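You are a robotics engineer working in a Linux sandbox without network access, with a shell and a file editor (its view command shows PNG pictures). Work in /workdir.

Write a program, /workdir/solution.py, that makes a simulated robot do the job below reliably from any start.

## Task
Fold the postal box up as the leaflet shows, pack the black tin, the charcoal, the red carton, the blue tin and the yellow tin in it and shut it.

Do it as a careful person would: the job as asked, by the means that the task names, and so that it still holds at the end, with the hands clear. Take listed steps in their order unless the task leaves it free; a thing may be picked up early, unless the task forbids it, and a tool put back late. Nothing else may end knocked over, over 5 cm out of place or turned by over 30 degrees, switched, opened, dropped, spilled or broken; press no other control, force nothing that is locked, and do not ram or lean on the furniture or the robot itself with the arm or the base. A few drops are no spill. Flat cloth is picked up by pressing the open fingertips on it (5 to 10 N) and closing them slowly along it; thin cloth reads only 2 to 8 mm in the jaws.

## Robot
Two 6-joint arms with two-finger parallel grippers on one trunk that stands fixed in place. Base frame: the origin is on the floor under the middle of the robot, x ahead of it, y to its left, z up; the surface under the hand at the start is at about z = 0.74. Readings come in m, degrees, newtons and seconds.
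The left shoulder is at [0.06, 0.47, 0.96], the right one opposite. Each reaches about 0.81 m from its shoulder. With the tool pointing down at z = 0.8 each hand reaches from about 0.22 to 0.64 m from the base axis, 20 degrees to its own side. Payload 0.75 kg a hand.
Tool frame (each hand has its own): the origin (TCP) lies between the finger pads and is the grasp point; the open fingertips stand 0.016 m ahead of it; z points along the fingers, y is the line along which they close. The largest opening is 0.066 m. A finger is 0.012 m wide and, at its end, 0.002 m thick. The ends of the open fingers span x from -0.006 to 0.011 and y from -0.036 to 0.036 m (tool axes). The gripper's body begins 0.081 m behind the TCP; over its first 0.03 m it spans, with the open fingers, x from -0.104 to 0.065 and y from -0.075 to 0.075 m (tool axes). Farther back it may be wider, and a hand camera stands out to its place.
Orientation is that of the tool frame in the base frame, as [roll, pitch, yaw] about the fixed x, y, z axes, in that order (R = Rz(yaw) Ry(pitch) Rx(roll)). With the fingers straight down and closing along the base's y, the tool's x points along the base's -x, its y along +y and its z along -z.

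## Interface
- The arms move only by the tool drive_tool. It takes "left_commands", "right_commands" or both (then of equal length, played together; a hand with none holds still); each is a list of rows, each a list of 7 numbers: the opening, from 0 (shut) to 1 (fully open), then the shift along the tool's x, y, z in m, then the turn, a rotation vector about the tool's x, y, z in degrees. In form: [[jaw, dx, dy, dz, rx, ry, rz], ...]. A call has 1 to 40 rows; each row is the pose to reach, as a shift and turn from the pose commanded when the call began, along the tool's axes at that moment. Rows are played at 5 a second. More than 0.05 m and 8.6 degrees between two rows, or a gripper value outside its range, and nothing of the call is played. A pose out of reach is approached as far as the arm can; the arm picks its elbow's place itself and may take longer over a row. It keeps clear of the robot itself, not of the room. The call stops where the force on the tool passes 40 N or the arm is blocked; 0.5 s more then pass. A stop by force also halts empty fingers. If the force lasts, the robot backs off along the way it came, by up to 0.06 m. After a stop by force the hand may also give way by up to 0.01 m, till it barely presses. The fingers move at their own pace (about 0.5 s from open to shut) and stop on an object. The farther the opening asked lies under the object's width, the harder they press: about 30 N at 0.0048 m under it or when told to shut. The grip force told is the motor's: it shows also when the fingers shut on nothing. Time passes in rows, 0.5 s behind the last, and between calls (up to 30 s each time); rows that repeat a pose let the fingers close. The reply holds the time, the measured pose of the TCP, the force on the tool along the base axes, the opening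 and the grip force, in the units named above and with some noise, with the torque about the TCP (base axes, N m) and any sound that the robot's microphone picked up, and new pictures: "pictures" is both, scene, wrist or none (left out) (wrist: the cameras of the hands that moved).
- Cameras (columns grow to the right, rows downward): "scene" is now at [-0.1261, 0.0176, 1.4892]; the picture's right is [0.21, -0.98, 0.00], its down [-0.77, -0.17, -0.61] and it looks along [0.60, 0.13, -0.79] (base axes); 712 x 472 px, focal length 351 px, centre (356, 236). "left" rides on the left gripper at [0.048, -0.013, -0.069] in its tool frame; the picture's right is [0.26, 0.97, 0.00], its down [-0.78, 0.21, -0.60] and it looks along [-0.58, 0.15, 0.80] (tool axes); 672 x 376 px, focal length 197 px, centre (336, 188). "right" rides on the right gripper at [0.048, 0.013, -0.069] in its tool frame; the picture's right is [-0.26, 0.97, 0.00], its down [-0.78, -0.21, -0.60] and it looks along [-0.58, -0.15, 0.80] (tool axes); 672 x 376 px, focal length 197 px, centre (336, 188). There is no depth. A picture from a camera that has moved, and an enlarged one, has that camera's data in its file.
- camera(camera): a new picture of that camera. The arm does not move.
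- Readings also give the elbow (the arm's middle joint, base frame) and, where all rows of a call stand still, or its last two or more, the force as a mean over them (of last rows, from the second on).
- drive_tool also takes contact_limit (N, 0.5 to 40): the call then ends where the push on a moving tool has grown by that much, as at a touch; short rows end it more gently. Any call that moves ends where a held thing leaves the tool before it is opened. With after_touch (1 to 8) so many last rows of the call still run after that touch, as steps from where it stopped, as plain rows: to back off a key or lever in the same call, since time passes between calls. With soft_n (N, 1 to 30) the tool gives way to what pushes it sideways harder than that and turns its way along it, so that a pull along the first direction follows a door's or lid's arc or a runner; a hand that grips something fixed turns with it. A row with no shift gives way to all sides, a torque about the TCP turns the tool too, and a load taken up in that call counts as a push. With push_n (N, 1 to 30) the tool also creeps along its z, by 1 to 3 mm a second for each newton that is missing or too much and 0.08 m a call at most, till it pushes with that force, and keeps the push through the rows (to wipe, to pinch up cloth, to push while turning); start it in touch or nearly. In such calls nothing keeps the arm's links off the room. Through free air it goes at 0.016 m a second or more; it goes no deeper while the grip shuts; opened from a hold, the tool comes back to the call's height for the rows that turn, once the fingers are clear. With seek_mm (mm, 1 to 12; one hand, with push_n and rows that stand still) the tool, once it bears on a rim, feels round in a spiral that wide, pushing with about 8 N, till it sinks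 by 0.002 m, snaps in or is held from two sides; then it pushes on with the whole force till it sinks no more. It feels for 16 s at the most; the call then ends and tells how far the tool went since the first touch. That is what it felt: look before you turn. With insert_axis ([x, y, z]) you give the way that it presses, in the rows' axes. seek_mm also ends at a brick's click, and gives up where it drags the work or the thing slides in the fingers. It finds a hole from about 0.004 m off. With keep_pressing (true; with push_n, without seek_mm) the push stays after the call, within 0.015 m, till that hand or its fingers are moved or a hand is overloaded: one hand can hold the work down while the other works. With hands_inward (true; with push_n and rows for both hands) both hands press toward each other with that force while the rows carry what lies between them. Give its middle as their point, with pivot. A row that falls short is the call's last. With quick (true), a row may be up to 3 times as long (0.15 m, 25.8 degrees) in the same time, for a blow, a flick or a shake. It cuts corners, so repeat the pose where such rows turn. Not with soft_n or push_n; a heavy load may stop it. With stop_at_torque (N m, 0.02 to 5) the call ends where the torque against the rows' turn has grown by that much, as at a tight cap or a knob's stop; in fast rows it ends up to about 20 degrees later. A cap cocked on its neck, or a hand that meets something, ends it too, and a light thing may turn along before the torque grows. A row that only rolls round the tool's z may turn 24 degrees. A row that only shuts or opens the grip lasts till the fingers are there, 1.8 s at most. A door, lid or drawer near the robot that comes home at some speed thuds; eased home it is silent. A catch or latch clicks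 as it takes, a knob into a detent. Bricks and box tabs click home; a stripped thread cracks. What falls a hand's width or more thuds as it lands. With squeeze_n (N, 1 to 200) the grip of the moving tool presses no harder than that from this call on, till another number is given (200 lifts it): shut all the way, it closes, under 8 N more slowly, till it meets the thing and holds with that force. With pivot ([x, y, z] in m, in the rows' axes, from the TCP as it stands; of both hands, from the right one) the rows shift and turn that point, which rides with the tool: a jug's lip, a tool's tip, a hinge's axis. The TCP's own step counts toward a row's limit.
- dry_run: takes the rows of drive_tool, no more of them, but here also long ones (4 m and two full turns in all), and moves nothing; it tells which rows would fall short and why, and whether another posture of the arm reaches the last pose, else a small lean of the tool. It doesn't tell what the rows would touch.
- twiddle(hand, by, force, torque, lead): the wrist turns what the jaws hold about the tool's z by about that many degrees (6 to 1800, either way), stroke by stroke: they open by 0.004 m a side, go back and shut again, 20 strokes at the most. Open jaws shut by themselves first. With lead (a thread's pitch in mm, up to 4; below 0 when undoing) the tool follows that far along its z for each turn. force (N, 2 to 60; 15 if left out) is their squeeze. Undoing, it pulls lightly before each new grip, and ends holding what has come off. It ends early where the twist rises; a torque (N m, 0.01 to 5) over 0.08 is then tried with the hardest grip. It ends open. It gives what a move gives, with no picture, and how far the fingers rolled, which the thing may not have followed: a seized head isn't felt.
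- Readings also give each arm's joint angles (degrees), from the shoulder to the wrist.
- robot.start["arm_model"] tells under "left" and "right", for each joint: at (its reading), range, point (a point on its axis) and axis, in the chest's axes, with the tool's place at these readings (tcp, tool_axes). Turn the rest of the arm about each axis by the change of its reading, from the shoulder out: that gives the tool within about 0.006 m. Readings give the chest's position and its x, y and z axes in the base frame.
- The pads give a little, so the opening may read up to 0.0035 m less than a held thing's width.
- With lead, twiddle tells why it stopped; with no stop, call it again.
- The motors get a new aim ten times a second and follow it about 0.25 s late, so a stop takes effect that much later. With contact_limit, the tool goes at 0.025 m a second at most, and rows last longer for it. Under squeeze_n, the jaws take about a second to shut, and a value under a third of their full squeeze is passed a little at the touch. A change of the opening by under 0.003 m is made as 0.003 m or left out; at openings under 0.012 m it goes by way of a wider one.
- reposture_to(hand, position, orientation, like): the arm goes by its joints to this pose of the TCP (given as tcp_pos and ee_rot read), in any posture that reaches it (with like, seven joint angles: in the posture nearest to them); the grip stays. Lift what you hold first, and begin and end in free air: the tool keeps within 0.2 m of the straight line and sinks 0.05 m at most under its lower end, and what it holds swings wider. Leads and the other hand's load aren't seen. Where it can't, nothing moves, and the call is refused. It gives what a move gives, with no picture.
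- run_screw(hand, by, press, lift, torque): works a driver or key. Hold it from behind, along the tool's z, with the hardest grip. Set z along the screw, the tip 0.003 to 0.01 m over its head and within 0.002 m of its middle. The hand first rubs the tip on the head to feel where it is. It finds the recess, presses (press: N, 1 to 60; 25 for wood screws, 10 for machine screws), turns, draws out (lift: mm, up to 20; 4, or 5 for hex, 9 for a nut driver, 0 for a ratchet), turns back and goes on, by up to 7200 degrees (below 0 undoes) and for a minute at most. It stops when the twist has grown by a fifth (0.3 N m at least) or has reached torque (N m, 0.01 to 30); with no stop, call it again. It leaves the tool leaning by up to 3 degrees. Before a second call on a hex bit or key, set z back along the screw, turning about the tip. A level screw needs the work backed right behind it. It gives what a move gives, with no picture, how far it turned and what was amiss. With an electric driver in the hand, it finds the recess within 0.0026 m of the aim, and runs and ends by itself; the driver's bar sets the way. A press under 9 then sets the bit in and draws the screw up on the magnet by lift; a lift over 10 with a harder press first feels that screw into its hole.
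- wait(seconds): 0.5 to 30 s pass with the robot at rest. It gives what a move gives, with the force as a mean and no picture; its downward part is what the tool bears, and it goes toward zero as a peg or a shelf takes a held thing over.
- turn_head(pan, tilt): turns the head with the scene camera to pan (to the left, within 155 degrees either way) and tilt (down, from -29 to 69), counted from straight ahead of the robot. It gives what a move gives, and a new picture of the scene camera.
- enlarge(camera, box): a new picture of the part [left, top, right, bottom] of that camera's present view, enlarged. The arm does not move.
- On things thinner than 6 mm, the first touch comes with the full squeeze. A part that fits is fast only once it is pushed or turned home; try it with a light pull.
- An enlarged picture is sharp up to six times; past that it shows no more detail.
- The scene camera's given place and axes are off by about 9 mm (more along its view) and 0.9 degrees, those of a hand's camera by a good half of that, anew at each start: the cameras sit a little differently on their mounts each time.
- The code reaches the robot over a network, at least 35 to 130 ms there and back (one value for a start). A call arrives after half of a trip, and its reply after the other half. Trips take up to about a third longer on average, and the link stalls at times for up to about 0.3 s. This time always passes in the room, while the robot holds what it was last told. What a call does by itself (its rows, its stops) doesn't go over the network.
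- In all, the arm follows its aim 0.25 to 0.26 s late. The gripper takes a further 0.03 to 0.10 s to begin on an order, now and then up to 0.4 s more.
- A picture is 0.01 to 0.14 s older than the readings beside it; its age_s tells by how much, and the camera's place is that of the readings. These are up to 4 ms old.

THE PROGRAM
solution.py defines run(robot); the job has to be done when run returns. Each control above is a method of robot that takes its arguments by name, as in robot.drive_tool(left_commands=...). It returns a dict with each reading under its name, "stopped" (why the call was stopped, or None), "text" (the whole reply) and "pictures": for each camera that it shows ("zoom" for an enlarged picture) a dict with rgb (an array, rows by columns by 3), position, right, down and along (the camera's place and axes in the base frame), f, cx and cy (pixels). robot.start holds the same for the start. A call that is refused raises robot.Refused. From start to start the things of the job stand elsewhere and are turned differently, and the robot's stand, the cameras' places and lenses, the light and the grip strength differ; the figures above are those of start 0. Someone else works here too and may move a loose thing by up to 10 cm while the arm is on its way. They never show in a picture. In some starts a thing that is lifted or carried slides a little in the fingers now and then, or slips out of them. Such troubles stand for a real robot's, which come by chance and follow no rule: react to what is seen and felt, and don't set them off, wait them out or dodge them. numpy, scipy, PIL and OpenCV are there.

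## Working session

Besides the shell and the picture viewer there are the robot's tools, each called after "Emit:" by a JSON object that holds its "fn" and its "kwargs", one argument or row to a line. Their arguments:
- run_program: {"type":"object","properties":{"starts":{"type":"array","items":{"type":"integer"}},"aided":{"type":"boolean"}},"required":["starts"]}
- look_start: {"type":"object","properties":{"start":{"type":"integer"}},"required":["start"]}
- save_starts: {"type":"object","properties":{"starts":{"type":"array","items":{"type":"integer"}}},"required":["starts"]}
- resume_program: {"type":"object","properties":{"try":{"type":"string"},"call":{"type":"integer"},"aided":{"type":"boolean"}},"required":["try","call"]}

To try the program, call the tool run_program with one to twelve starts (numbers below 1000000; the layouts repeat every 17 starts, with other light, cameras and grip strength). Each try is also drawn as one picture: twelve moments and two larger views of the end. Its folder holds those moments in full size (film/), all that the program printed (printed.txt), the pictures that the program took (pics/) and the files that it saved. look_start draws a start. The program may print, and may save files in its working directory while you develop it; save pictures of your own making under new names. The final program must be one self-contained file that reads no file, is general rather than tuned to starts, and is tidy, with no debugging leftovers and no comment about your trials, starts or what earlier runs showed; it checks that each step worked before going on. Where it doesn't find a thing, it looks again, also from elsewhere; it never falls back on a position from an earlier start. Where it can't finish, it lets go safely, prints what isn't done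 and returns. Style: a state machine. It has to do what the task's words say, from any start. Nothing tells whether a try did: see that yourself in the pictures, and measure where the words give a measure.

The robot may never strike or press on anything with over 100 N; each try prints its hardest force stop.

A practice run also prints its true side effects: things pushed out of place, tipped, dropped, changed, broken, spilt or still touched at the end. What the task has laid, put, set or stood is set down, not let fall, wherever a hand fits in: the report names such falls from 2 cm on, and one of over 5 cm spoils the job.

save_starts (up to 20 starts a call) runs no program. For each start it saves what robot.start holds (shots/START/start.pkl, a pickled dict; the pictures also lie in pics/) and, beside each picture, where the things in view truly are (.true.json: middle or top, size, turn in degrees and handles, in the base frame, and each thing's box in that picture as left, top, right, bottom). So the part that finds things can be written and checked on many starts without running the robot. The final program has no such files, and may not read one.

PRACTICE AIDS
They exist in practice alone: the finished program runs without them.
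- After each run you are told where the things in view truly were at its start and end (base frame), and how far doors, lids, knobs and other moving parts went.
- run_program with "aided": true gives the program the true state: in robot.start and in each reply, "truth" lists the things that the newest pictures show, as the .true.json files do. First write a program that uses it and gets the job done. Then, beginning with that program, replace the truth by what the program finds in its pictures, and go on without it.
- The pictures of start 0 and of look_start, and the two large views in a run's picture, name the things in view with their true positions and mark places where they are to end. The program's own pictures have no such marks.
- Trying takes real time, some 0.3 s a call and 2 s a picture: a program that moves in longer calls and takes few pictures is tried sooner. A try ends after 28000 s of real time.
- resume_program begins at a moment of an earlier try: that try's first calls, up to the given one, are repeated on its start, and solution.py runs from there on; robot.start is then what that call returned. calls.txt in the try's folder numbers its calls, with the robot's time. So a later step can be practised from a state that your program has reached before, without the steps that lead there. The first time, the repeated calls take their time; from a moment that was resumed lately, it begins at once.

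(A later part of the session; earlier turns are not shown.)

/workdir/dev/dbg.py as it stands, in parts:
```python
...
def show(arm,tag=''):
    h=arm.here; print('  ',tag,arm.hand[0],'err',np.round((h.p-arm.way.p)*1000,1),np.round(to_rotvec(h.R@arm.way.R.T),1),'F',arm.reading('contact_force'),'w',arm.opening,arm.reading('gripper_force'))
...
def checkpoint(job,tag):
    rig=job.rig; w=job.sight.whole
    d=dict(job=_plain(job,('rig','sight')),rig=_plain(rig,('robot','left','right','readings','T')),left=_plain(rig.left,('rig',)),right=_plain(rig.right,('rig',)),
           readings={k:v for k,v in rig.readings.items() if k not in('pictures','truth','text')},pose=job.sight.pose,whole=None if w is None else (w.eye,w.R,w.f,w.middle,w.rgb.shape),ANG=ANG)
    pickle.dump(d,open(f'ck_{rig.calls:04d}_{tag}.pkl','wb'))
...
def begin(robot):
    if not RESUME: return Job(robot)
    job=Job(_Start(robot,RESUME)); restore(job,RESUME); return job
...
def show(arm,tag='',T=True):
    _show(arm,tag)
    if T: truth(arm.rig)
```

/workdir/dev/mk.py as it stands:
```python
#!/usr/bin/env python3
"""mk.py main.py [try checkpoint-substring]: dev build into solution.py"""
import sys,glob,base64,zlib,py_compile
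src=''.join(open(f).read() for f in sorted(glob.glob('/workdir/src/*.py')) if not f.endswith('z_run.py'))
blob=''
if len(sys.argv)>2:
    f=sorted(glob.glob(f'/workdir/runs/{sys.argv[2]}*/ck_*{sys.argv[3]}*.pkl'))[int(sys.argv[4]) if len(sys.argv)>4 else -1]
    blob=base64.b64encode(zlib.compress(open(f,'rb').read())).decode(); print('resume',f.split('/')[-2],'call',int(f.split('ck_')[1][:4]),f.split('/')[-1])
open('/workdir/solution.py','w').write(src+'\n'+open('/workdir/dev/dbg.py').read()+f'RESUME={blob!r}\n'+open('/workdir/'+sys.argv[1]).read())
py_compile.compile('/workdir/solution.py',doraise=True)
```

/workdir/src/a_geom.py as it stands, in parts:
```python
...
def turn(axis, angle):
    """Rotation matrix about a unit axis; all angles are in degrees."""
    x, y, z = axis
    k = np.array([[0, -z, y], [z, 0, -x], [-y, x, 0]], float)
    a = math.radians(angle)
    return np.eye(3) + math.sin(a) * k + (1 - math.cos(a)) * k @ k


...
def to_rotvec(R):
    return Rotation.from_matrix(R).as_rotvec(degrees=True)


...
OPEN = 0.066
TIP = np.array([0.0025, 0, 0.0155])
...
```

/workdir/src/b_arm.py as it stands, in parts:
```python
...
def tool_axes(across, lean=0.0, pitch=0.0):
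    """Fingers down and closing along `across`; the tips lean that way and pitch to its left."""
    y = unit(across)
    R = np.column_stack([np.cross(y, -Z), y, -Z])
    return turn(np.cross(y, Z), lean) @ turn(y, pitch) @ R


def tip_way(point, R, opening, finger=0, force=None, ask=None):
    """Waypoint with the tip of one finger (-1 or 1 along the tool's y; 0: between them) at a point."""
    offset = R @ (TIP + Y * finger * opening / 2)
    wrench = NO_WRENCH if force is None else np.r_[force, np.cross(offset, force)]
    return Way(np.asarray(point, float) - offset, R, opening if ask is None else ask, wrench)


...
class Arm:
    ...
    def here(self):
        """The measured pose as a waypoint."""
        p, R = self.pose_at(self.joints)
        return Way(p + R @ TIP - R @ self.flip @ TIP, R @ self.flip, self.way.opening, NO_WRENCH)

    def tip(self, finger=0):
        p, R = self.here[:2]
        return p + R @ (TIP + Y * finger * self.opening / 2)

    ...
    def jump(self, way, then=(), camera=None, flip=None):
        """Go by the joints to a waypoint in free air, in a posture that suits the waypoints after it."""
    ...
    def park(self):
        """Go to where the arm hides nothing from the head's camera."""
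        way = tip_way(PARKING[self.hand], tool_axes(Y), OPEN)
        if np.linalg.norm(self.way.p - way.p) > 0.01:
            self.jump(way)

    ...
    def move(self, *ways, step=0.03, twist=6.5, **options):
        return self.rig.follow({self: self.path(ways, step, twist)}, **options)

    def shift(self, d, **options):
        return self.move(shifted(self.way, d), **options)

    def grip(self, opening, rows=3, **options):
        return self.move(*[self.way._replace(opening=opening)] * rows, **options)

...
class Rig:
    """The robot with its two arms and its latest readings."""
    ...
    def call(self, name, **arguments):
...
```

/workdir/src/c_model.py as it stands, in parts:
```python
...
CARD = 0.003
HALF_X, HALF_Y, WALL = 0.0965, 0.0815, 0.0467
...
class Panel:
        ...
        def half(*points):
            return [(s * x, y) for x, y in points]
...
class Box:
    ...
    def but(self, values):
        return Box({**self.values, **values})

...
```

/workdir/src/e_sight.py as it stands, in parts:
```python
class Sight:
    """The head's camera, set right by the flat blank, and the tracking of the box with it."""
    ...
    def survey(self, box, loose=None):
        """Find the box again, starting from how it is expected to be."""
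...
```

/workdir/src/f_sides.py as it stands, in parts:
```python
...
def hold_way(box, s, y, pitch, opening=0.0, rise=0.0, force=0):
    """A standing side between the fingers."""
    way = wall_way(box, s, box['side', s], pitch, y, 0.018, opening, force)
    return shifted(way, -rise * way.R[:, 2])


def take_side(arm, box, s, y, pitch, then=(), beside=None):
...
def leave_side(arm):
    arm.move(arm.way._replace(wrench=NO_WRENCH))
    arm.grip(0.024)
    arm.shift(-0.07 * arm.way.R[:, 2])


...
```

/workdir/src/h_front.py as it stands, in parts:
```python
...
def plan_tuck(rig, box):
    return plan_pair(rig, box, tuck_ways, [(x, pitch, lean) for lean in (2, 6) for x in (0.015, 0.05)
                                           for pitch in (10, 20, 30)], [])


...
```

Emit:
{"fn": "resume_program", "kwargs": {
  "try": "057_start3",
  "call": 313,
  "aided": true
}}

```text
start 3: the program ran to its end; ended at 517 s after 27 calls; force stops 0; side effects: none; picture: runs/058_start3/film.png
truly, at the start (base frame, m): postal box middle [0.441, -0.193, 0.742], turned -150.0 degrees; black tin middle [0.546, 0.134, 0.758], turned -84.0 degrees; postal box inside top [0.442, -0.195, 0.743], turned -150.0 degrees; charcoal middle [0.471, 0.135, 0.758], turned -91.0 degrees; red carton middle [0.406, 0.135, 0.757], turned -98.0 degrees; blue tin middle [0.342, 0.172, 0.758], turned -91.0 degrees; yellow tin middle [0.311, 0.103, 0.758], turned -91.0 degrees; postal box right front ear middle [0.283, -0.162, 0.742], turned to -0.0 degrees (shut 90.0, open 0.0); postal box front wall middle [0.387, -0.102, 0.742], turned to -0.0 degrees (shut 90.0, open 0.0); postal box wall top middle [0.373, -0.079, 0.742], turned to 0.0 degrees (shut 90.0, open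 0.0); postal box inner wall middle [0.36, -0.055, 0.742], turned to 0.0 degrees (shut 90.0, open 0.0); order board middle [0.426, 0.135, 0.744], turned -91.0 degrees; postal box right side middle [0.337, -0.255, 0.742], turned to -0.0 degrees (shut 90.0, open 0.0); postal box left front ear middle [0.49, -0.04, 0.742], turned to -0.0 degrees (shut 90.0, open 0.0); top rail middle [0.35, 0.35, 0.746], turned -90.0 degrees; picture ledge middle [0.505, 0.272, 0.748], turned 0.0 degrees
truly, at the end (base frame, m): postal box middle [0.398, -0.136, 0.741], turned -180.0 degrees; black tin middle [0.546, 0.134, 0.758], turned -84.0 degrees; postal box inside top [0.398, -0.138, 0.743], turned -180.0 degrees; charcoal middle [0.471, 0.135, 0.758], turned -91.0 degrees; red carton middle [0.406, 0.135, 0.757], turned -98.0 degrees; blue tin middle [0.342, 0.172, 0.758], turned -91.0 degrees; yellow tin middle [0.311, 0.103, 0.758], turned -91.0 degrees; ledge peg middle [0.333, 0.49, 0.747], turned -90.0 degrees; wing nut middle [0.335, 0.542, 0.749], turned -90.0 degrees; top rail middle [0.35, 0.35, 0.746], turned -90.0 degrees; wing nut middle [0.335, 0.608, 0.749], turned -90.0 degrees; folded yellow painting shirt middle [0.46, -0.625, 0.771], turned -89.0 degrees; folded yellow painting shirt middle [0.47, -0.62, 0.75], turned -91.0 degrees; postal box lid flap middle [0.398, -0.439, 0.742], turned to 0.2 degrees (shut 90.0, open 0.0); easel foot middle [0.5, 0.42, 0.766], turned -90.0 degrees; ledge peg middle [0.333, 0.66, 0.747], turned -90.0 degrees
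truly, parts that move: postal box right front ear turns from 90 (shut) to 0 (open) degrees: -0 at the start, -0 to 103.8 on the way, 83.1 at the end; postal box front wall turns from 90 (shut) to 0 (open) degrees: -0 at the start, -1.2 to 90.8 on the way, 50.8 at the end; postal box wall top turns from 90 (shut) to 0 (open) degrees: 0 at the start, 0 to 90.4 on the way, 50.8 at the end; postal box inner wall turns from 90 (shut) to 0 (open) degrees: 0 at the start, 0 to 97.8 on the way, 51.2 at the end; postal box right side turns from 90 (shut) to 0 (open) degrees: -0 at the start, -0 to 89.3 on the way, 82.5 at the end; postal box left front ear turns from 90 (shut) to 0 (open) degrees: -0 at the start, -0 to 106.3 on the way, 82.8 at the end; postal box lid flap turns from 90 (shut) to 0 (open) degrees: 0.2 at the start, 0.2 to 0.2 on the way, 0.2 at the end; postal box right lid wing turns from 90 (shut) to 0 (open) degrees: 0 at the start, 0 to 1.4 on the way, 1.4 at the end
[314] survey t=482.2 true [0.399, -0.139] 180, est [ 0.398 -0.14 ] 179.9, front=/53, top=/50, inner=/7, earFf=/83
   over l err [-2.  -1.9  4.6] [-0.4 -0.4 -0.2] F [-8.6, 9.3, 15.3] w 0.0608 3.8
   [322] TRUE  [0.395, -0.141, 0.742] 180 tilt 0 top=77.6 inner=20.5 front=87.8 sideN=88.0 earNb=83.7 earNf=103.8 earFf=106.3 sideF=88.4
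   half l err [-3.4  5.  -8.9] [ 1.   0.6 -0.1] F [-8.7, 12.3, 5.9] w 0.0263 2.1
   [324] TRUE  [0.394, -0.139, 0.742] -179 tilt 0 front=88.6 inner=77.7 top=86.0 sideN=88.6 earNf=89.6 earNb=83.7 earFf=89.5 sideF=88.9
   down l err [-5.  -4.1  0. ] [-0.6  0.3  0.3] F [3.5, -12.2, -4.9] w 0.0158 28.7
   [326] TRUE  [0.394, -0.138, 0.746] -179 tilt 3 inner=89.2 front=88.7 top=78.7 sideN=88.4 earNb=83.7 earNf=89.5 earFf=89.5 sideF=88.9
   squeezed l err [-4.7 -3.5  2.1] [-0.3  0.2  0. ] F [-10.4, 13.6, 0.7] w 0.0137 21.2
   [328] TRUE  [0.395, -0.138, 0.748] -179 tilt 4 inner=97.8 front=89.1 top=73.6 sideN=88.4 earNb=83.7 earNf=89.5 earFf=89.5 sideF=88.8
   opened l err [-3.2 -2.7  0.3] [-0.3 -0.2 -0.5] F [-1.8, -1.5, 4.0] w 0.0241 1.7
   [330] TRUE  [0.394, -0.138, 0.745] -179 tilt 2 front=88.5 inner=91.6 top=73.4 sideN=87.9 earNb=83.7 earNf=89.4 earFf=89.5 sideF=88.2
   [335] TRUE tuck [0.398, -0.136, 0.741] -180 tilt 0 inner=51.2 earNb=83.6 top=50.8 front=50.8 earNf=83.1 sideN=82.5 earFf=82.8
[340] survey t=516.9 true [0.398, -0.136] -180, est [ 0.397 -0.137] -179.7, top=/90, inner=/90
```

```bash
cd /workdir
cat > dev/m5.py <<'EOF'
class Job:
    def __init__(self,robot): self.rig=Rig(robot); self.sight=Sight(self.rig); self.n=0
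def run(robot):
    job=begin(robot); rig,sight=job.rig,job.sight; left,right=rig.left,rig.right
    if not hasattr(job,'half'):
        box=sight.survey(rig.box.but({'front':51,'top':51,'inner':7}),{'front':(0,90),'top':(0,90)})
        ways, flip, hold, beside = plan_tuck(rig, box); print(hold, flip[0,0], to_rotvec(tool_axes(box.y).T@ways[-1].R))
        take_side(right, box, *hold, beside=beside)
        right.move(hold_way(box, *hold, force=6), hold_way(box, *hold, force=12))
        left.jump(ways[0], flip=flip)
        left.move(*ways[:2], step=0.015)
        left.move(*ways[2:6], step=0.005)
        left.move(*ways[6:9], step=0.002)
        show(left,'half'); job.half=tuple(ways[-1]); checkpoint(job,'half')
    box=rig.box; R=job.half[1]
    def at(z,w,ask=None): return tip_way(box(0.015,-HALF_Y-CARD/2,z),R,w,-1,None,ask)
    print((left.tip(1)-box.centre)@box.R*1000,(left.tip(-1)-box.centre)@box.R*1000)
    left.move(at(0.012,0.026),at(0.009,0.024),at(0.009,0.024),step=0.002); show(left,'deep')
    left.move(*[at(0.009,w,0) for w in (0.02,0.016,0.014,0.012,0.012)])
    for k in range(3):
        show(left,'squeeze'); rig.call('wait',seconds=4)
    print((left.tip(1)-box.centre)@box.R*1000,(left.tip(-1)-box.centre)@box.R*1000)
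    show(left,'end'); rig.call('camera',camera='left'); checkpoint(job,'sq')
EOF
python3 dev/mk.py dev/m5.py 057 carry
```

```text
resume 057_start3 call 313 ck_0313_carry.pkl
```

Emit:
{"fn": "resume_program", "kwargs": {
  "try": "057_start3",
  "call": 313,
  "aided": true
}}

```text
start 3: the program ran to its end; ended at 520 s after 21 calls; force stops 0; side effects: post box front is still touched; post box inner is still touched; post box right side is still touched; picture: runs/059_start3/film.png
truly, at the start (base frame, m): postal box middle [0.441, -0.193, 0.742], turned -150.0 degrees; black tin middle [0.546, 0.134, 0.758], turned -84.0 degrees; postal box inside top [0.442, -0.195, 0.743], turned -150.0 degrees; charcoal middle [0.471, 0.135, 0.758], turned -91.0 degrees; red carton middle [0.406, 0.135, 0.757], turned -98.0 degrees; blue tin middle [0.342, 0.172, 0.758], turned -91.0 degrees; yellow tin middle [0.311, 0.103, 0.758], turned -91.0 degrees; postal box right front ear middle [0.283, -0.162, 0.742], turned to -0.0 degrees (shut 90.0, open 0.0); postal box front wall middle [0.387, -0.102, 0.742], turned to -0.0 degrees (shut 90.0, open 0.0); postal box wall top middle [0.373, -0.079, 0.742], turned to 0.0 degrees (shut 90.0, open 0.0); postal box inner wall middle [0.36, -0.055, 0.742], turned to 0.0 degrees (shut 90.0, open 0.0); order board middle [0.426, 0.135, 0.744], turned -91.0 degrees; postal box right side middle [0.337, -0.255, 0.742], turned to -0.0 degrees (shut 90.0, open 0.0); postal box left front ear middle [0.49, -0.04, 0.742], turned to -0.0 degrees (shut 90.0, open 0.0); top rail middle [0.35, 0.35, 0.746], turned -90.0 degrees; picture ledge middle [0.505, 0.272, 0.748], turned 0.0 degrees
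truly, at the end (base frame, m): postal box middle [0.393, -0.141, 0.744], turned -180.0 degrees; black tin middle [0.546, 0.134, 0.758], turned -84.0 degrees; postal box inside top [0.393, -0.142, 0.745], turned -180.0 degrees; red carton middle [0.406, 0.135, 0.757], turned -98.0 degrees; blue tin middle [0.342, 0.172, 0.758], turned -91.0 degrees; yellow tin middle [0.311, 0.103, 0.758], turned -91.0 degrees; postal box inner wall middle [0.391, -0.068, 0.771], turned to 103.6 degrees (shut 90.0, open 0.0); postal box front wall middle [0.391, -0.059, 0.768], turned to 89.4 degrees (shut 90.0, open 0.0); postal box wall top middle [0.391, -0.062, 0.793], turned to 70.8 degrees (shut 90.0, open 0.0); postal box right side middle [0.295, -0.142, 0.766], turned to 88.1 degrees (shut 90.0, open 0.0); postal box right back ear middle [0.322, -0.223, 0.767], turned to 83.7 degrees (shut 90.0, open 0.0); postal box back wall middle [0.393, -0.247, 0.744], turned to 0.4 degrees (shut 90.0, open 0.0); postal box left side middle [0.489, -0.14, 0.77], turned to 88.9 degrees (shut 90.0, open 0.0); postal box left back ear middle [0.463, -0.222, 0.77], turned to 83.0 degrees (shut 90.0, open 0.0); postal box right lid wing middle [0.284, -0.351, 0.742], turned to 0.3 degrees (shut 90.0, open 0.0); postal box lid middle [0.394, -0.347, 0.745], turned to -0.0 degrees (shut 90.0, open 0.0)
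truly, parts that move: postal box right front ear turns from 90 (shut) to 0 (open) degrees: -0 at the start, -0 to 101.9 on the way, 89.8 at the end; postal box front wall turns from 90 (shut) to 0 (open) degrees: -0 at the start, -0 to 89.4 on the way, 89.4 at the end; postal box wall top turns from 90 (shut) to 0 (open) degrees: 0 at the start, 0 to 88.4 on the way, 70.8 at the end; postal box inner wall turns from 90 (shut) to 0 (open) degrees: 0 at the start, 0 to 103.6 on the way, 103.6 at the end; postal box right side turns from 90 (shut) to 0 (open) degrees: -0 at the start, -0 to 88.8 on the way, 88.1 at the end; postal box left front ear turns from 90 (shut) to 0 (open) degrees: -0 at the start, -0 to 104.6 on the way, 89.6 at the end; postal box lid flap turns from 90 (shut) to 0 (open) degrees: 0.2 at the start, 0.2 to 0.2 on the way, 0.2 at the end; postal box right back ear turns from 90 (shut) to 0 (open) degrees: 83.7 at the start, 83.7 to 83.7 on the way, 83.7 at the end
[314] survey t=482.2 true [0.399, -0.139] 180, est [ 0.398 -0.14 ] 179.9, front=/53, top=/50, inner=/8, earFf=/83
(1, 0.025, 30) 1.0 [-5.9848  9.9909 -0.5236]
   half l err [ -4.    5.1 -10. ] [ 1.   0.7 -0. ] F [-8.3, 10.4, 6.7] w 0.0266 2.3
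   [323] TRUE  [0.392, -0.138, 0.741] -178 tilt 0 front=88.6 inner=74.2 top=88.4 sideN=88.8 earNb=83.7 earNf=89.5 earFf=89.5 sideF=89.0
[ 19.2052 -61.513   14.1874] [ 19.2557 -87.6348   9.1663]
   deep l err [-1.5 -2.6  6.8] [-0.5 -0.3 -0.1] F [-3.4, 5.8, -0.2] w 0.0245 1.6
   [325] TRUE  [0.393, -0.14, 0.744] -179 tilt 2 inner=68.9 front=88.3 top=87.2 sideN=88.8 earNb=83.7 earNf=89.5 earFf=89.5 sideF=88.9
   squeeze l err [-0.9 -5.3  5.6] [-1.3 -0.4  0.3] F [8.3, -20.1, -2.9] w 0.0158 25.8
   [327] TRUE  [0.392, -0.14, 0.742] -179 tilt 0 inner=88.8 front=88.7 top=79.0 sideN=88.3 earNb=83.7 earNf=89.6 earFf=89.5 sideF=89.0
   squeeze l err [-0.8 -4.8  6.5] [-1.3 -0.2  0.1] F [6.3, -14.9, -2.0] w 0.0148 23.3
   [329] TRUE  [0.392, -0.14, 0.743] -179 tilt 1 inner=93.0 front=88.9 top=76.4 sideN=88.2 earNb=83.7 earNf=89.6 earFf=89.5 sideF=89.0
   squeeze l err [-0.8 -4.7  7.2] [-1.2 -0.2  0.1] F [5.7, -10.5, -1.0] w 0.014 20.2
   [331] TRUE  [0.392, -0.141, 0.743] -179 tilt 1 inner=96.6 front=89.0 top=74.3 sideN=88.1 earNb=83.7 earNf=89.7 earFf=89.5 sideF=89.0
[ 15.6352 -66.8796  17.7545] [ 15.6415 -78.2898  16.3195]
   end l err [-0.7 -4.2  7.4] [-1.2 -0.2  0.1] F [5.4, -11.5, -2.3] w 0.0115 33.2
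   [333] TRUE  [0.393, -0.141, 0.744] -180 tilt 1 inner=103.5 front=89.4 top=70.8 sideN=88.1 earNb=83.7 earNf=89.8 earFf=89.6 sideF=88.9
```

```bash
cd /workdir && cat > dev/m6.py <<'EOF'
class Job:
    def __init__(self,robot): self.rig=Rig(robot); self.sight=Sight(self.rig); self.n=0
def run(robot):
    job=begin(robot); rig,sight=job.rig,job.sight; left,right=rig.left,rig.right
    for k in range(4):
        r=rig.call('wait',seconds=3); show(left,'squeeze')
    print({k:v for k,v in r.items() if k not in ('pictures','truth','text') and not k.startswith(('left','right'))})
    left.grip(0.022); show(left,'open'); rig.call('wait',seconds=2); show(left,'open')
EOF
python3 dev/mk.py dev/m6.py 059 sq
```

```text
resume 059_start3 call 334 ck_0334_sq.pkl
```

Emit:
{"fn": "resume_program", "kwargs": {
  "try": "059_start3",
  "call": 334,
  "aided": true
}}

```text
start 3: the program ran to its end; ended at 539 s after 12 calls; force stops 0; side effects: post box inner is still touched; post box right side is still touched; picture: runs/060_start3/film.png
truly, at the start (base frame, m): postal box middle [0.441, -0.193, 0.742], turned -150.0 degrees; black tin middle [0.546, 0.134, 0.758], turned -84.0 degrees; postal box inside top [0.442, -0.195, 0.743], turned -150.0 degrees; charcoal middle [0.471, 0.135, 0.758], turned -91.0 degrees; red carton middle [0.406, 0.135, 0.757], turned -98.0 degrees; blue tin middle [0.342, 0.172, 0.758], turned -91.0 degrees; yellow tin middle [0.311, 0.103, 0.758], turned -91.0 degrees; postal box right front ear middle [0.283, -0.162, 0.742], turned to -0.0 degrees (shut 90.0, open 0.0); postal box front wall middle [0.387, -0.102, 0.742], turned to -0.0 degrees (shut 90.0, open 0.0); postal box wall top middle [0.373, -0.079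, 0.742], turned to 0.0 degrees (shut 90.0, open 0.0); postal box inner wall middle [0.36, -0.055, 0.742], turned to 0.0 degrees (shut 90.0, open 0.0); order board middle [0.426, 0.135, 0.744], turned -91.0 degrees; postal box right side middle [0.337, -0.255, 0.742], turned to -0.0 degrees (shut 90.0, open 0.0); postal box left front ear middle [0.49, -0.04, 0.742], turned to -0.0 degrees (shut 90.0, open 0.0); top rail middle [0.35, 0.35, 0.746], turned -90.0 degrees; picture ledge middle [0.505, 0.272, 0.748], turned 0.0 degrees
truly, at the end (base frame, m): postal box middle [0.392, -0.14, 0.742], turned -179.0 degrees; black tin middle [0.546, 0.134, 0.758], turned -84.0 degrees; postal box inside top [0.392, -0.142, 0.744], turned -179.0 degrees; red carton middle [0.406, 0.135, 0.757], turned -98.0 degrees; blue tin middle [0.342, 0.172, 0.758], turned -91.0 degrees; yellow tin middle [0.311, 0.103, 0.758], turned -91.0 degrees; postal box front wall middle [0.391, -0.058, 0.766], turned to 89.0 degrees (shut 90.0, open 0.0); postal box inner wall middle [0.391, -0.069, 0.769], turned to 99.5 degrees (shut 90.0, open 0.0); postal box wall top middle [0.391, -0.061, 0.791], turned to 69.4 degrees (shut 90.0, open 0.0); postal box right side middle [0.294, -0.141, 0.766], turned to 87.8 degrees (shut 90.0, open 0.0); postal box right back ear middle [0.322, -0.222, 0.767], turned to 83.6 degrees (shut 90.0, open 0.0); postal box back wall middle [0.394, -0.246, 0.742], turned to -0.1 degrees (shut 90.0, open 0.0); postal box left side middle [0.489, -0.139, 0.767], turned to 87.9 degrees (shut 90.0, open 0.0); postal box left back ear middle [0.464, -0.22, 0.767], turned to 83.0 degrees (shut 90.0, open 0.0); postal box right lid wing middle [0.285, -0.351, 0.742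], turned to 0.3 degrees (shut 90.0, open 0.0); postal box lid middle [0.395, -0.346, 0.742], turned to -0.0 degrees (shut 90.0, open 0.0)
truly, parts that move: postal box right front ear turns from 90 (shut) to 0 (open) degrees: -0 at the start, -0 to 101.9 on the way, 89.5 at the end; postal box front wall turns from 90 (shut) to 0 (open) degrees: -0 at the start, -0 to 89.9 on the way, 89 at the end; postal box wall top turns from 90 (shut) to 0 (open) degrees: 0 at the start, 0 to 88.4 on the way, 69.4 at the end; postal box inner wall turns from 90 (shut) to 0 (open) degrees: 0 at the start, 0 to 110 on the way, 99.5 at the end; postal box right side turns from 90 (shut) to 0 (open) degrees: -0 at the start, -0 to 88.8 on the way, 87.8 at the end; postal box left front ear turns from 90 (shut) to 0 (open) degrees: -0 at the start, -0 to 104.6 on the way, 89.5 at the end; postal box lid flap turns from 90 (shut) to 0 (open) degrees: 0.2 at the start, 0.2 to 0.2 on the way, 0.2 at the end; postal box right back ear turns from 90 (shut) to 0 (open) degrees: 83.7 at the start, 83.6 to 83.7 on the way, 83.6 at the end
   squeeze l err [-0.5 -3.6  7.6] [-1.  -0.2 -0.1] F [3.7, -9.3, -2.7] w 0.0101 32.4
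   [336] TRUE  [0.393, -0.141, 0.744] -180 tilt 1 inner=108.1 front=89.8 top=69.9 sideN=88.1 earNb=83.7 earNf=89.9 earFf=89.6 sideF=88.9
   squeeze l err [-0.5 -3.2  7.7] [-0.9 -0.3 -0.2] F [3.4, -8.2, -3.3] w 0.0094 33.1
   [338] TRUE  [0.393, -0.141, 0.744] -180 tilt 2 inner=110.0 front=89.9 top=70.0 sideN=88.3 earNb=83.6 earNf=89.6 earFf=89.6 sideF=88.9
   squeeze l err [-0.6 -3.   7.8] [-0.8 -0.3 -0.2] F [2.4, -6.4, -4.4] w 0.0094 33.2
   [340] TRUE  [0.393, -0.141, 0.744] -180 tilt 2 inner=110.0 front=89.9 top=70.1 sideN=88.3 earNb=83.6 earNf=89.6 earFf=89.6 sideF=88.9
   squeeze l err [-1.  -2.7  7.9] [-0.8 -0.3 -0.2] F [1.5, -6.6, -3.4] w 0.0094 32.9
   [342] TRUE  [0.393, -0.141, 0.744] -179 tilt 2 inner=110.0 front=89.9 top=70.1 sideN=88.3 earNb=83.6 earNf=89.6 earFf=89.6 sideF=88.9
{'stopped': None, 'clock': 534.6, 'chest position': [0.0002, 0.0, 0.96], 'chest axes': [[1.0, 0.0, 0.0], [0.0, 1.0, 0.0], [0.0, 0.0, 1.0]], 'head pan, tilt': [-8.0, 54.9]}
   open l err [-1.1 -2.   4.3] [-0.3 -0.1 -0.5] F [-8.0, 11.1, 3.4] w 0.0223 1.6
   [344] TRUE  [0.392, -0.14, 0.742] -179 tilt 0 front=88.9 inner=99.5 top=69.3 sideN=87.7 earNb=83.6 earNf=89.5 earFf=89.5 sideF=87.9
   open l err [-1.  -2.   3.9] [-0.3 -0.2 -0.3] F [-3.5, 2.9, 3.5] w 0.0223 1.6
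   [346] TRUE  [0.392, -0.14, 0.742] -179 tilt 0 front=89.0 inner=99.5 top=69.4 sideN=87.8 earNb=83.6 earNf=89.5 earFf=89.5 sideF=87.9
```

```bash
cd /workdir && cat > dev/m6.py <<'EOF'
class Job:
    def __init__(self,robot): self.rig=Rig(robot); self.sight=Sight(self.rig); self.n=0
def run(robot):
    job=begin(robot); rig,sight=job.rig,job.sight; left,right=rig.left,rig.right
    r=rig.call('wait',seconds=6); show(left,'squeeze')
    h=left.here._replace(opening=0.0)
    def down(f): return tip_way(h.p+h.R@TIP,h.R,0.0,0,-f*Z)
    left.move(down(6),down(12),down(18),down(18),down(18)); show(left,'down 18')
    for n in (20,14,9,6):
        left.move(*[down(22)]*8,squeeze_n=n); show(left,'squeeze %d'%n)
    left.move(down(10),down(0),squeeze_n=200)
    left.grip(0.022); show(left,'open')
EOF
python3 dev/mk.py dev/m6.py 059 sq
```

```text
resume 059_start3 call 334 ck_0334_sq.pkl
```

Emit:
{"fn": "resume_program", "kwargs": {
  "try": "059_start3",
  "call": 334,
  "aided": true
}}

```text
start 3: the program ran to its end; ended at 539 s after 15 calls; force stops 0; side effects: post box right side is still touched; picture: runs/061_start3/film.png
truly, at the start (base frame, m): postal box middle [0.441, -0.193, 0.742], turned -150.0 degrees; black tin middle [0.546, 0.134, 0.758], turned -84.0 degrees; postal box inside top [0.442, -0.195, 0.743], turned -150.0 degrees; charcoal middle [0.471, 0.135, 0.758], turned -91.0 degrees; red carton middle [0.406, 0.135, 0.757], turned -98.0 degrees; blue tin middle [0.342, 0.172, 0.758], turned -91.0 degrees; yellow tin middle [0.311, 0.103, 0.758], turned -91.0 degrees; postal box right front ear middle [0.283, -0.162, 0.742], turned to -0.0 degrees (shut 90.0, open 0.0); postal box front wall middle [0.387, -0.102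, 0.742], turned to -0.0 degrees (shut 90.0, open 0.0); postal box wall top middle [0.373, -0.079, 0.742], turned to 0.0 degrees (shut 90.0, open 0.0); postal box inner wall middle [0.36, -0.055, 0.742], turned to 0.0 degrees (shut 90.0, open 0.0); order board middle [0.426, 0.135, 0.744], turned -91.0 degrees; postal box right side middle [0.337, -0.255, 0.742], turned to -0.0 degrees (shut 90.0, open 0.0); postal box left front ear middle [0.49, -0.04, 0.742], turned to -0.0 degrees (shut 90.0, open 0.0); top rail middle [0.35, 0.35, 0.746], turned -90.0 degrees; picture ledge middle [0.505, 0.272, 0.748], turned 0.0 degrees
truly, at the end (base frame, m): postal box middle [0.392, -0.139, 0.745], turned -179.0 degrees; black tin middle [0.546, 0.134, 0.758], turned -84.0 degrees; postal box inside top [0.392, -0.141, 0.747], turned -179.0 degrees; red carton middle [0.406, 0.135, 0.757], turned -98.0 degrees; blue tin middle [0.342, 0.172, 0.758], turned -91.0 degrees; yellow tin middle [0.311, 0.103, 0.758], turned -91.0 degrees; postal box front wall middle [0.389, -0.057, 0.769], turned to 89.6 degrees (shut 90.0, open 0.0); postal box inner wall middle [0.389, -0.064, 0.771], turned to 101.7 degrees (shut 90.0, open 0.0); postal box wall top middle [0.389, -0.06, 0.794], turned to 77.2 degrees (shut 90.0, open 0.0); postal box right side middle [0.294, -0.141, 0.766], turned to 88.5 degrees (shut 90.0, open 0.0); postal box right back ear middle [0.322, -0.222, 0.767], turned to 83.6 degrees (shut 90.0, open 0.0); postal box back wall middle [0.394, -0.245, 0.745], turned to 0.1 degrees (shut 90.0, open 0.0); postal box left side middle [0.488, -0.137, 0.773], turned to 88.8 degrees (shut 90.0, open 0.0); postal box left back ear middle [0.463, -0.219, 0.772],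 turned to 82.9 degrees (shut 90.0, open 0.0); postal box right lid wing middle [0.285, -0.351, 0.742], turned to 0.3 degrees (shut 90.0, open 0.0); postal box lid middle [0.396, -0.345, 0.746], turned to 0.1 degrees (shut 90.0, open 0.0)
truly, parts that move: postal box right front ear turns from 90 (shut) to 0 (open) degrees: -0 at the start, -0 to -0 on the way, -0 at the end; postal box front wall turns from 90 (shut) to 0 (open) degrees: -0 at the start, -0 to 89.9 on the way, 89.6 at the end; postal box wall top turns from 90 (shut) to 0 (open) degrees: 0 at the start, 0 to 78.3 on the way, 77.2 at the end; postal box inner wall turns from 90 (shut) to 0 (open) degrees: 0 at the start, 0 to 110.1 on the way, 101.7 at the end; postal box right side turns from 90 (shut) to 0 (open) degrees: -0 at the start, -0 to 88.5 on the way, 88.5 at the end; postal box left front ear turns from 90 (shut) to 0 (open) degrees: -0 at the start, -0 to -0 on the way, -0 at the end; postal box right back ear turns from 90 (shut) to 0 (open) degrees: 83.7 at the start, 83.6 to 83.7 on the way, 83.6 at the end; postal box back wall turns from 90 (shut) to 0 (open) degrees: 0.4 at the start, -0.3 to 0.4 on the way, 0.1 at the end
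   squeeze l err [-0.7 -3.2  7.8] [-0.9 -0.3 -0.2] F [3.9, -9.4, -3.3] w 0.0094 32.9
   [336] TRUE  [0.393, -0.141, 0.744] -180 tilt 2 inner=110.0 front=89.9 top=70.0 sideN=88.2 earNb=83.6 sideF=88.9 earFb=83.0
   down 18 l err [-1.3  1.2 -2.7] [-0.2  0.6  0.7] F [13.5, -23.7, 11.5] w 0.0094 32.9
   [338] TRUE  [0.392, -0.14, 0.742] -179 tilt 0 inner=109.7 front=89.9 top=70.3 sideN=88.2 earNb=83.6 sideF=88.9 earFb=83.0
   squeeze 20 l err [-1.7  1.6 -2.8] [0.1 0.6 0.3] F [-3.7, 7.5, 19.8] w 0.0094 20.0
   [340] TRUE  [0.391, -0.139, 0.742] -179 tilt 0 inner=108.7 front=89.9 top=71.4 sideN=88.3 earNb=83.6 sideF=88.9 earFb=83.0
   squeeze 14 l err [-1.8  1.9 -3.1] [0.3 0.4 0.3] F [2.3, -0.9, 20.5] w 0.0097 13.9
   [342] TRUE  [0.391, -0.139, 0.742] -179 tilt 0 inner=105.8 front=89.8 top=74.5 sideN=88.4 earNb=83.6 sideF=88.9 earFb=83.0
   squeeze 9 l err [ -5.6   3.  -11.9] [0.7 1.3 0.3] F [1.4, -4.5, 14.2] w 0.0101 9.8
   [344] TRUE  [0.391, -0.138, 0.742] -178 tilt 0 front=89.7 inner=102.7 top=77.6 sideN=88.4 earNb=83.6 sideF=88.9 earFb=83.0
   squeeze 6 l err [ -7.4   4.4 -13.9] [1.1 1.5 0.3] F [6.1, -15.3, 2.5] w 0.0101 6.6
   [346] TRUE  [0.39, -0.136, 0.742] -178 tilt 0 front=89.7 inner=102.3 top=78.1 sideN=88.4 earNb=83.6 sideF=88.9 earFb=83.0
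   open l err [-0.2  2.3 -2.2] [ 0.5  0.1 -0. ] F [1.6, -2.5, -5.4] w 0.022 0.2
   [349] TRUE  [0.392, -0.139, 0.745] -179 tilt 2 front=89.6 inner=101.7 top=77.2 sideN=88.5 earNb=83.6 sideF=88.8 earFb=82.9
```

```bash
cd /workdir
cat > dev/m6.py <<'EOF'
class Job:
    def __init__(self,robot): self.rig=Rig(robot); self.sight=Sight(self.rig); self.n=0
def run(robot):
    job=begin(robot); rig,sight=job.rig,job.sight; left,right=rig.left,rig.right; box=rig.box
    r=rig.call('wait',seconds=6)
    h=left.here._replace(opening=0.0)
    def down(f): return tip_way(h.p+h.R@TIP,h.R,0.0,0,-f*Z)
    left.move(down(8),down(16),*[down(26)]*10,squeeze_n=12); show(left,'squeeze')
    left.move(down(10),down(0))
    left.grip(0.022,squeeze_n=200); left.shift(0.07*Z); leave_side(right); right.park(); left.park()
    box=sight.survey(box.but({'front':90,'top':85,'inner':95}),{'front':(35,90)}); checkpoint(job,'in')
    R=tool_axes(turn(Z,10)@box.y,52)
    def at(h,f=0): return tip_way(box(0.015,-0.062,0.0504+h),R,OPEN,-1,-f*Z)
    left.jump(at(0.04),[at(0,30)]); left.move(at(0.04),at(0.004),step=0.015); show(left,'over')
    for f in (10,20,30):
        left.move(at(0,f-5),*[at(0,f)]*8); show(left,'press %d'%f)
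    left.move(at(0,15),at(0),at(0.01),at(0.05)); show(left,'off'); left.park()
    sight.survey(box.but({'front':90,'top':90,'inner':90}),{'front':(35,90)}); checkpoint(job,'home')
EOF
python3 dev/mk.py dev/m6.py 059 sq
```

```text
resume 059_start3 call 334 ck_0334_sq.pkl
```

Emit:
{"fn": "resume_program", "kwargs": {
  "try": "059_start3",
  "call": 334,
  "aided": true
}}

```text
start 3: the program ran to its end; ended at 555 s after 25 calls; force stops 0; side effects: none; picture: runs/062_start3/film.png
truly, at the start (base frame, m): postal box middle [0.441, -0.193, 0.742], turned -150.0 degrees; black tin middle [0.546, 0.134, 0.758], turned -84.0 degrees; postal box inside top [0.442, -0.195, 0.743], turned -150.0 degrees; charcoal middle [0.471, 0.135, 0.758], turned -91.0 degrees; red carton middle [0.406, 0.135, 0.757], turned -98.0 degrees; blue tin middle [0.342, 0.172, 0.758], turned -91.0 degrees; yellow tin middle [0.311, 0.103, 0.758], turned -91.0 degrees; postal box right front ear middle [0.283, -0.162, 0.742], turned to -0.0 degrees (shut 90.0, open 0.0); postal box front wall middle [0.387, -0.102, 0.742], turned to -0.0 degrees (shut 90.0, open 0.0); postal box wall top middle [0.373, -0.079, 0.742], turned to 0.0 degrees (shut 90.0, open 0.0); postal box inner wall middle [0.36, -0.055, 0.742], turned to 0.0 degrees (shut 90.0, open 0.0); order board middle [0.426, 0.135, 0.744], turned -91.0 degrees; postal box right side middle [0.337, -0.255, 0.742], turned to -0.0 degrees (shut 90.0, open 0.0); postal box left front ear middle [0.49, -0.04, 0.742], turned to -0.0 degrees (shut 90.0, open 0.0); top rail middle [0.35, 0.35, 0.746], turned -90.0 degrees; picture ledge middle [0.505, 0.272, 0.748], turned 0.0 degrees
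truly, at the end (base frame, m): postal box middle [0.396, -0.139, 0.742], turned 179.0 degrees; black tin middle [0.546, 0.134, 0.758], turned -84.0 degrees; postal box inside top [0.396, -0.14, 0.743], turned 179.0 degrees; charcoal middle [0.471, 0.135, 0.758], turned -91.0 degrees; red carton middle [0.406, 0.135, 0.757], turned -98.0 degrees; blue tin middle [0.342, 0.172, 0.758], turned -91.0 degrees; yellow tin middle [0.311, 0.103, 0.758], turned -91.0 degrees; ledge peg middle [0.333, 0.49, 0.747], turned -90.0 degrees; wing nut middle [0.335, 0.542, 0.749], turned -90.0 degrees; top rail middle [0.35, 0.35, 0.746], turned -90.0 degrees; wing nut middle [0.335, 0.608, 0.749], turned -90.0 degrees; folded yellow painting shirt middle [0.46, -0.625, 0.771], turned -89.0 degrees; folded yellow painting shirt middle [0.47, -0.62, 0.75], turned -91.0 degrees; postal box lid flap middle [0.392, -0.441, 0.742], turned to 0.2 degrees (shut 90.0, open 0.0); easel foot middle [0.5, 0.42, 0.766], turned -90.0 degrees; ledge peg middle [0.333, 0.66, 0.747], turned -90.0 degrees
truly, parts that move: postal box right front ear turns from 90 (shut) to 0 (open) degrees: -0 at the start, -0 to 89.9 on the way, 89.9 at the end; postal box front wall turns from 90 (shut) to 0 (open) degrees: -0 at the start, -0 to 89.9 on the way, 89.4 at the end; postal box wall top turns from 90 (shut) to 0 (open) degrees: 0 at the start, 0 to 90.1 on the way, 90.1 at the end; postal box inner wall turns from 90 (shut) to 0 (open) degrees: 0 at the start, 0 to 110.1 on the way, 89 at the end; postal box right side turns from 90 (shut) to 0 (open) degrees: -0 at the start, -0 to 89.2 on the way, 89.2 at the end; postal box left front ear turns from 90 (shut) to 0 (open) degrees: -0 at the start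, -0 to -0 on the way, -0 at the end; postal box right back ear turns from 90 (shut) to 0 (open) degrees: 83.7 at the start, 83.6 to 83.7 on the way, 83.6 at the end; postal box back wall turns from 90 (shut) to 0 (open) degrees: 0.4 at the start, -1.3 to 0.7 on the way, -0.1 at the end
   squeeze l err [-2.   1.6 -3.2] [-0.   0.6  0.4] F [12.3, -21.7, 16.5] w 0.0097 13.1
   [337] TRUE  [0.391, -0.139, 0.742] -179 tilt 0 inner=105.2 front=89.7 top=75.0 sideN=88.4 earNb=83.6 sideF=88.9 earFb=83.0
[346] survey t=540.6 true [0.397, -0.14] 179, est [ 0.395 -0.141] 179.9, front=/91, top=/85, inner=/95, sideF=/85
   over l err [ 0.2  0.8 -0.3] [ 0.2 -0.1  0.2] F [1.9, -2.0, 3.1] w 0.0659 0.1
   [349] TRUE  [0.397, -0.14, 0.741] 179 tilt 0 top=75.3 inner=103.6 front=89.6 sideN=88.4 sideF=88.8 earNb=83.6 earFb=83.0
   TEXT heard: click, click
   press 10 l err [-0.5  1.2 -1.7] [ 0.2 -0.3 -0.5] F [-2.2, 3.3, 12.7] w 0.0644 0.0
   [351] TRUE  [0.397, -0.14, 0.741] 179 tilt 0 top=80.4 inner=98.6 front=89.7 sideN=88.7 sideF=88.8 earNb=83.6 earFb=83.0
   press 20 l err [-1.7  2.8 -2. ] [ 1.  -1.3 -0.9] F [4.7, -7.3, 7.6] w 0.0648 0.1
   [353] TRUE  [0.397, -0.14, 0.744] 179 tilt 2 top=80.9 inner=98.1 front=89.4 sideN=88.7 sideF=88.8 earNb=83.6 earFb=83.0
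   press 30 l err [-1.9  4.7 -3.8] [ 1.2 -0.6 -0.9] F [1.4, -1.1, 27.4] w 0.0626 0.0
   [355] TRUE  [0.397, -0.139, 0.745] 179 tilt 3 top=89.2 inner=90.0 front=89.4 sideN=89.1 sideF=89.1 earNb=83.6 earFb=83.0
   off l err [-1.3  0.8 -2.6] [ 0.5  0.4 -0.2] F [-0.5, 0.7, -4.8] w 0.0659 0.1
   [357] TRUE  [0.396, -0.139, 0.742] 179 tilt 0 top=90.1 inner=89.0 front=89.4 sideN=89.2 sideF=89.2 earNb=83.6 earFb=83.0
[359] survey t=555.3 true [0.396, -0.139] 179, est [ 0.394 -0.14 ] 179.8, front=/87, top=/90, inner=/90
```

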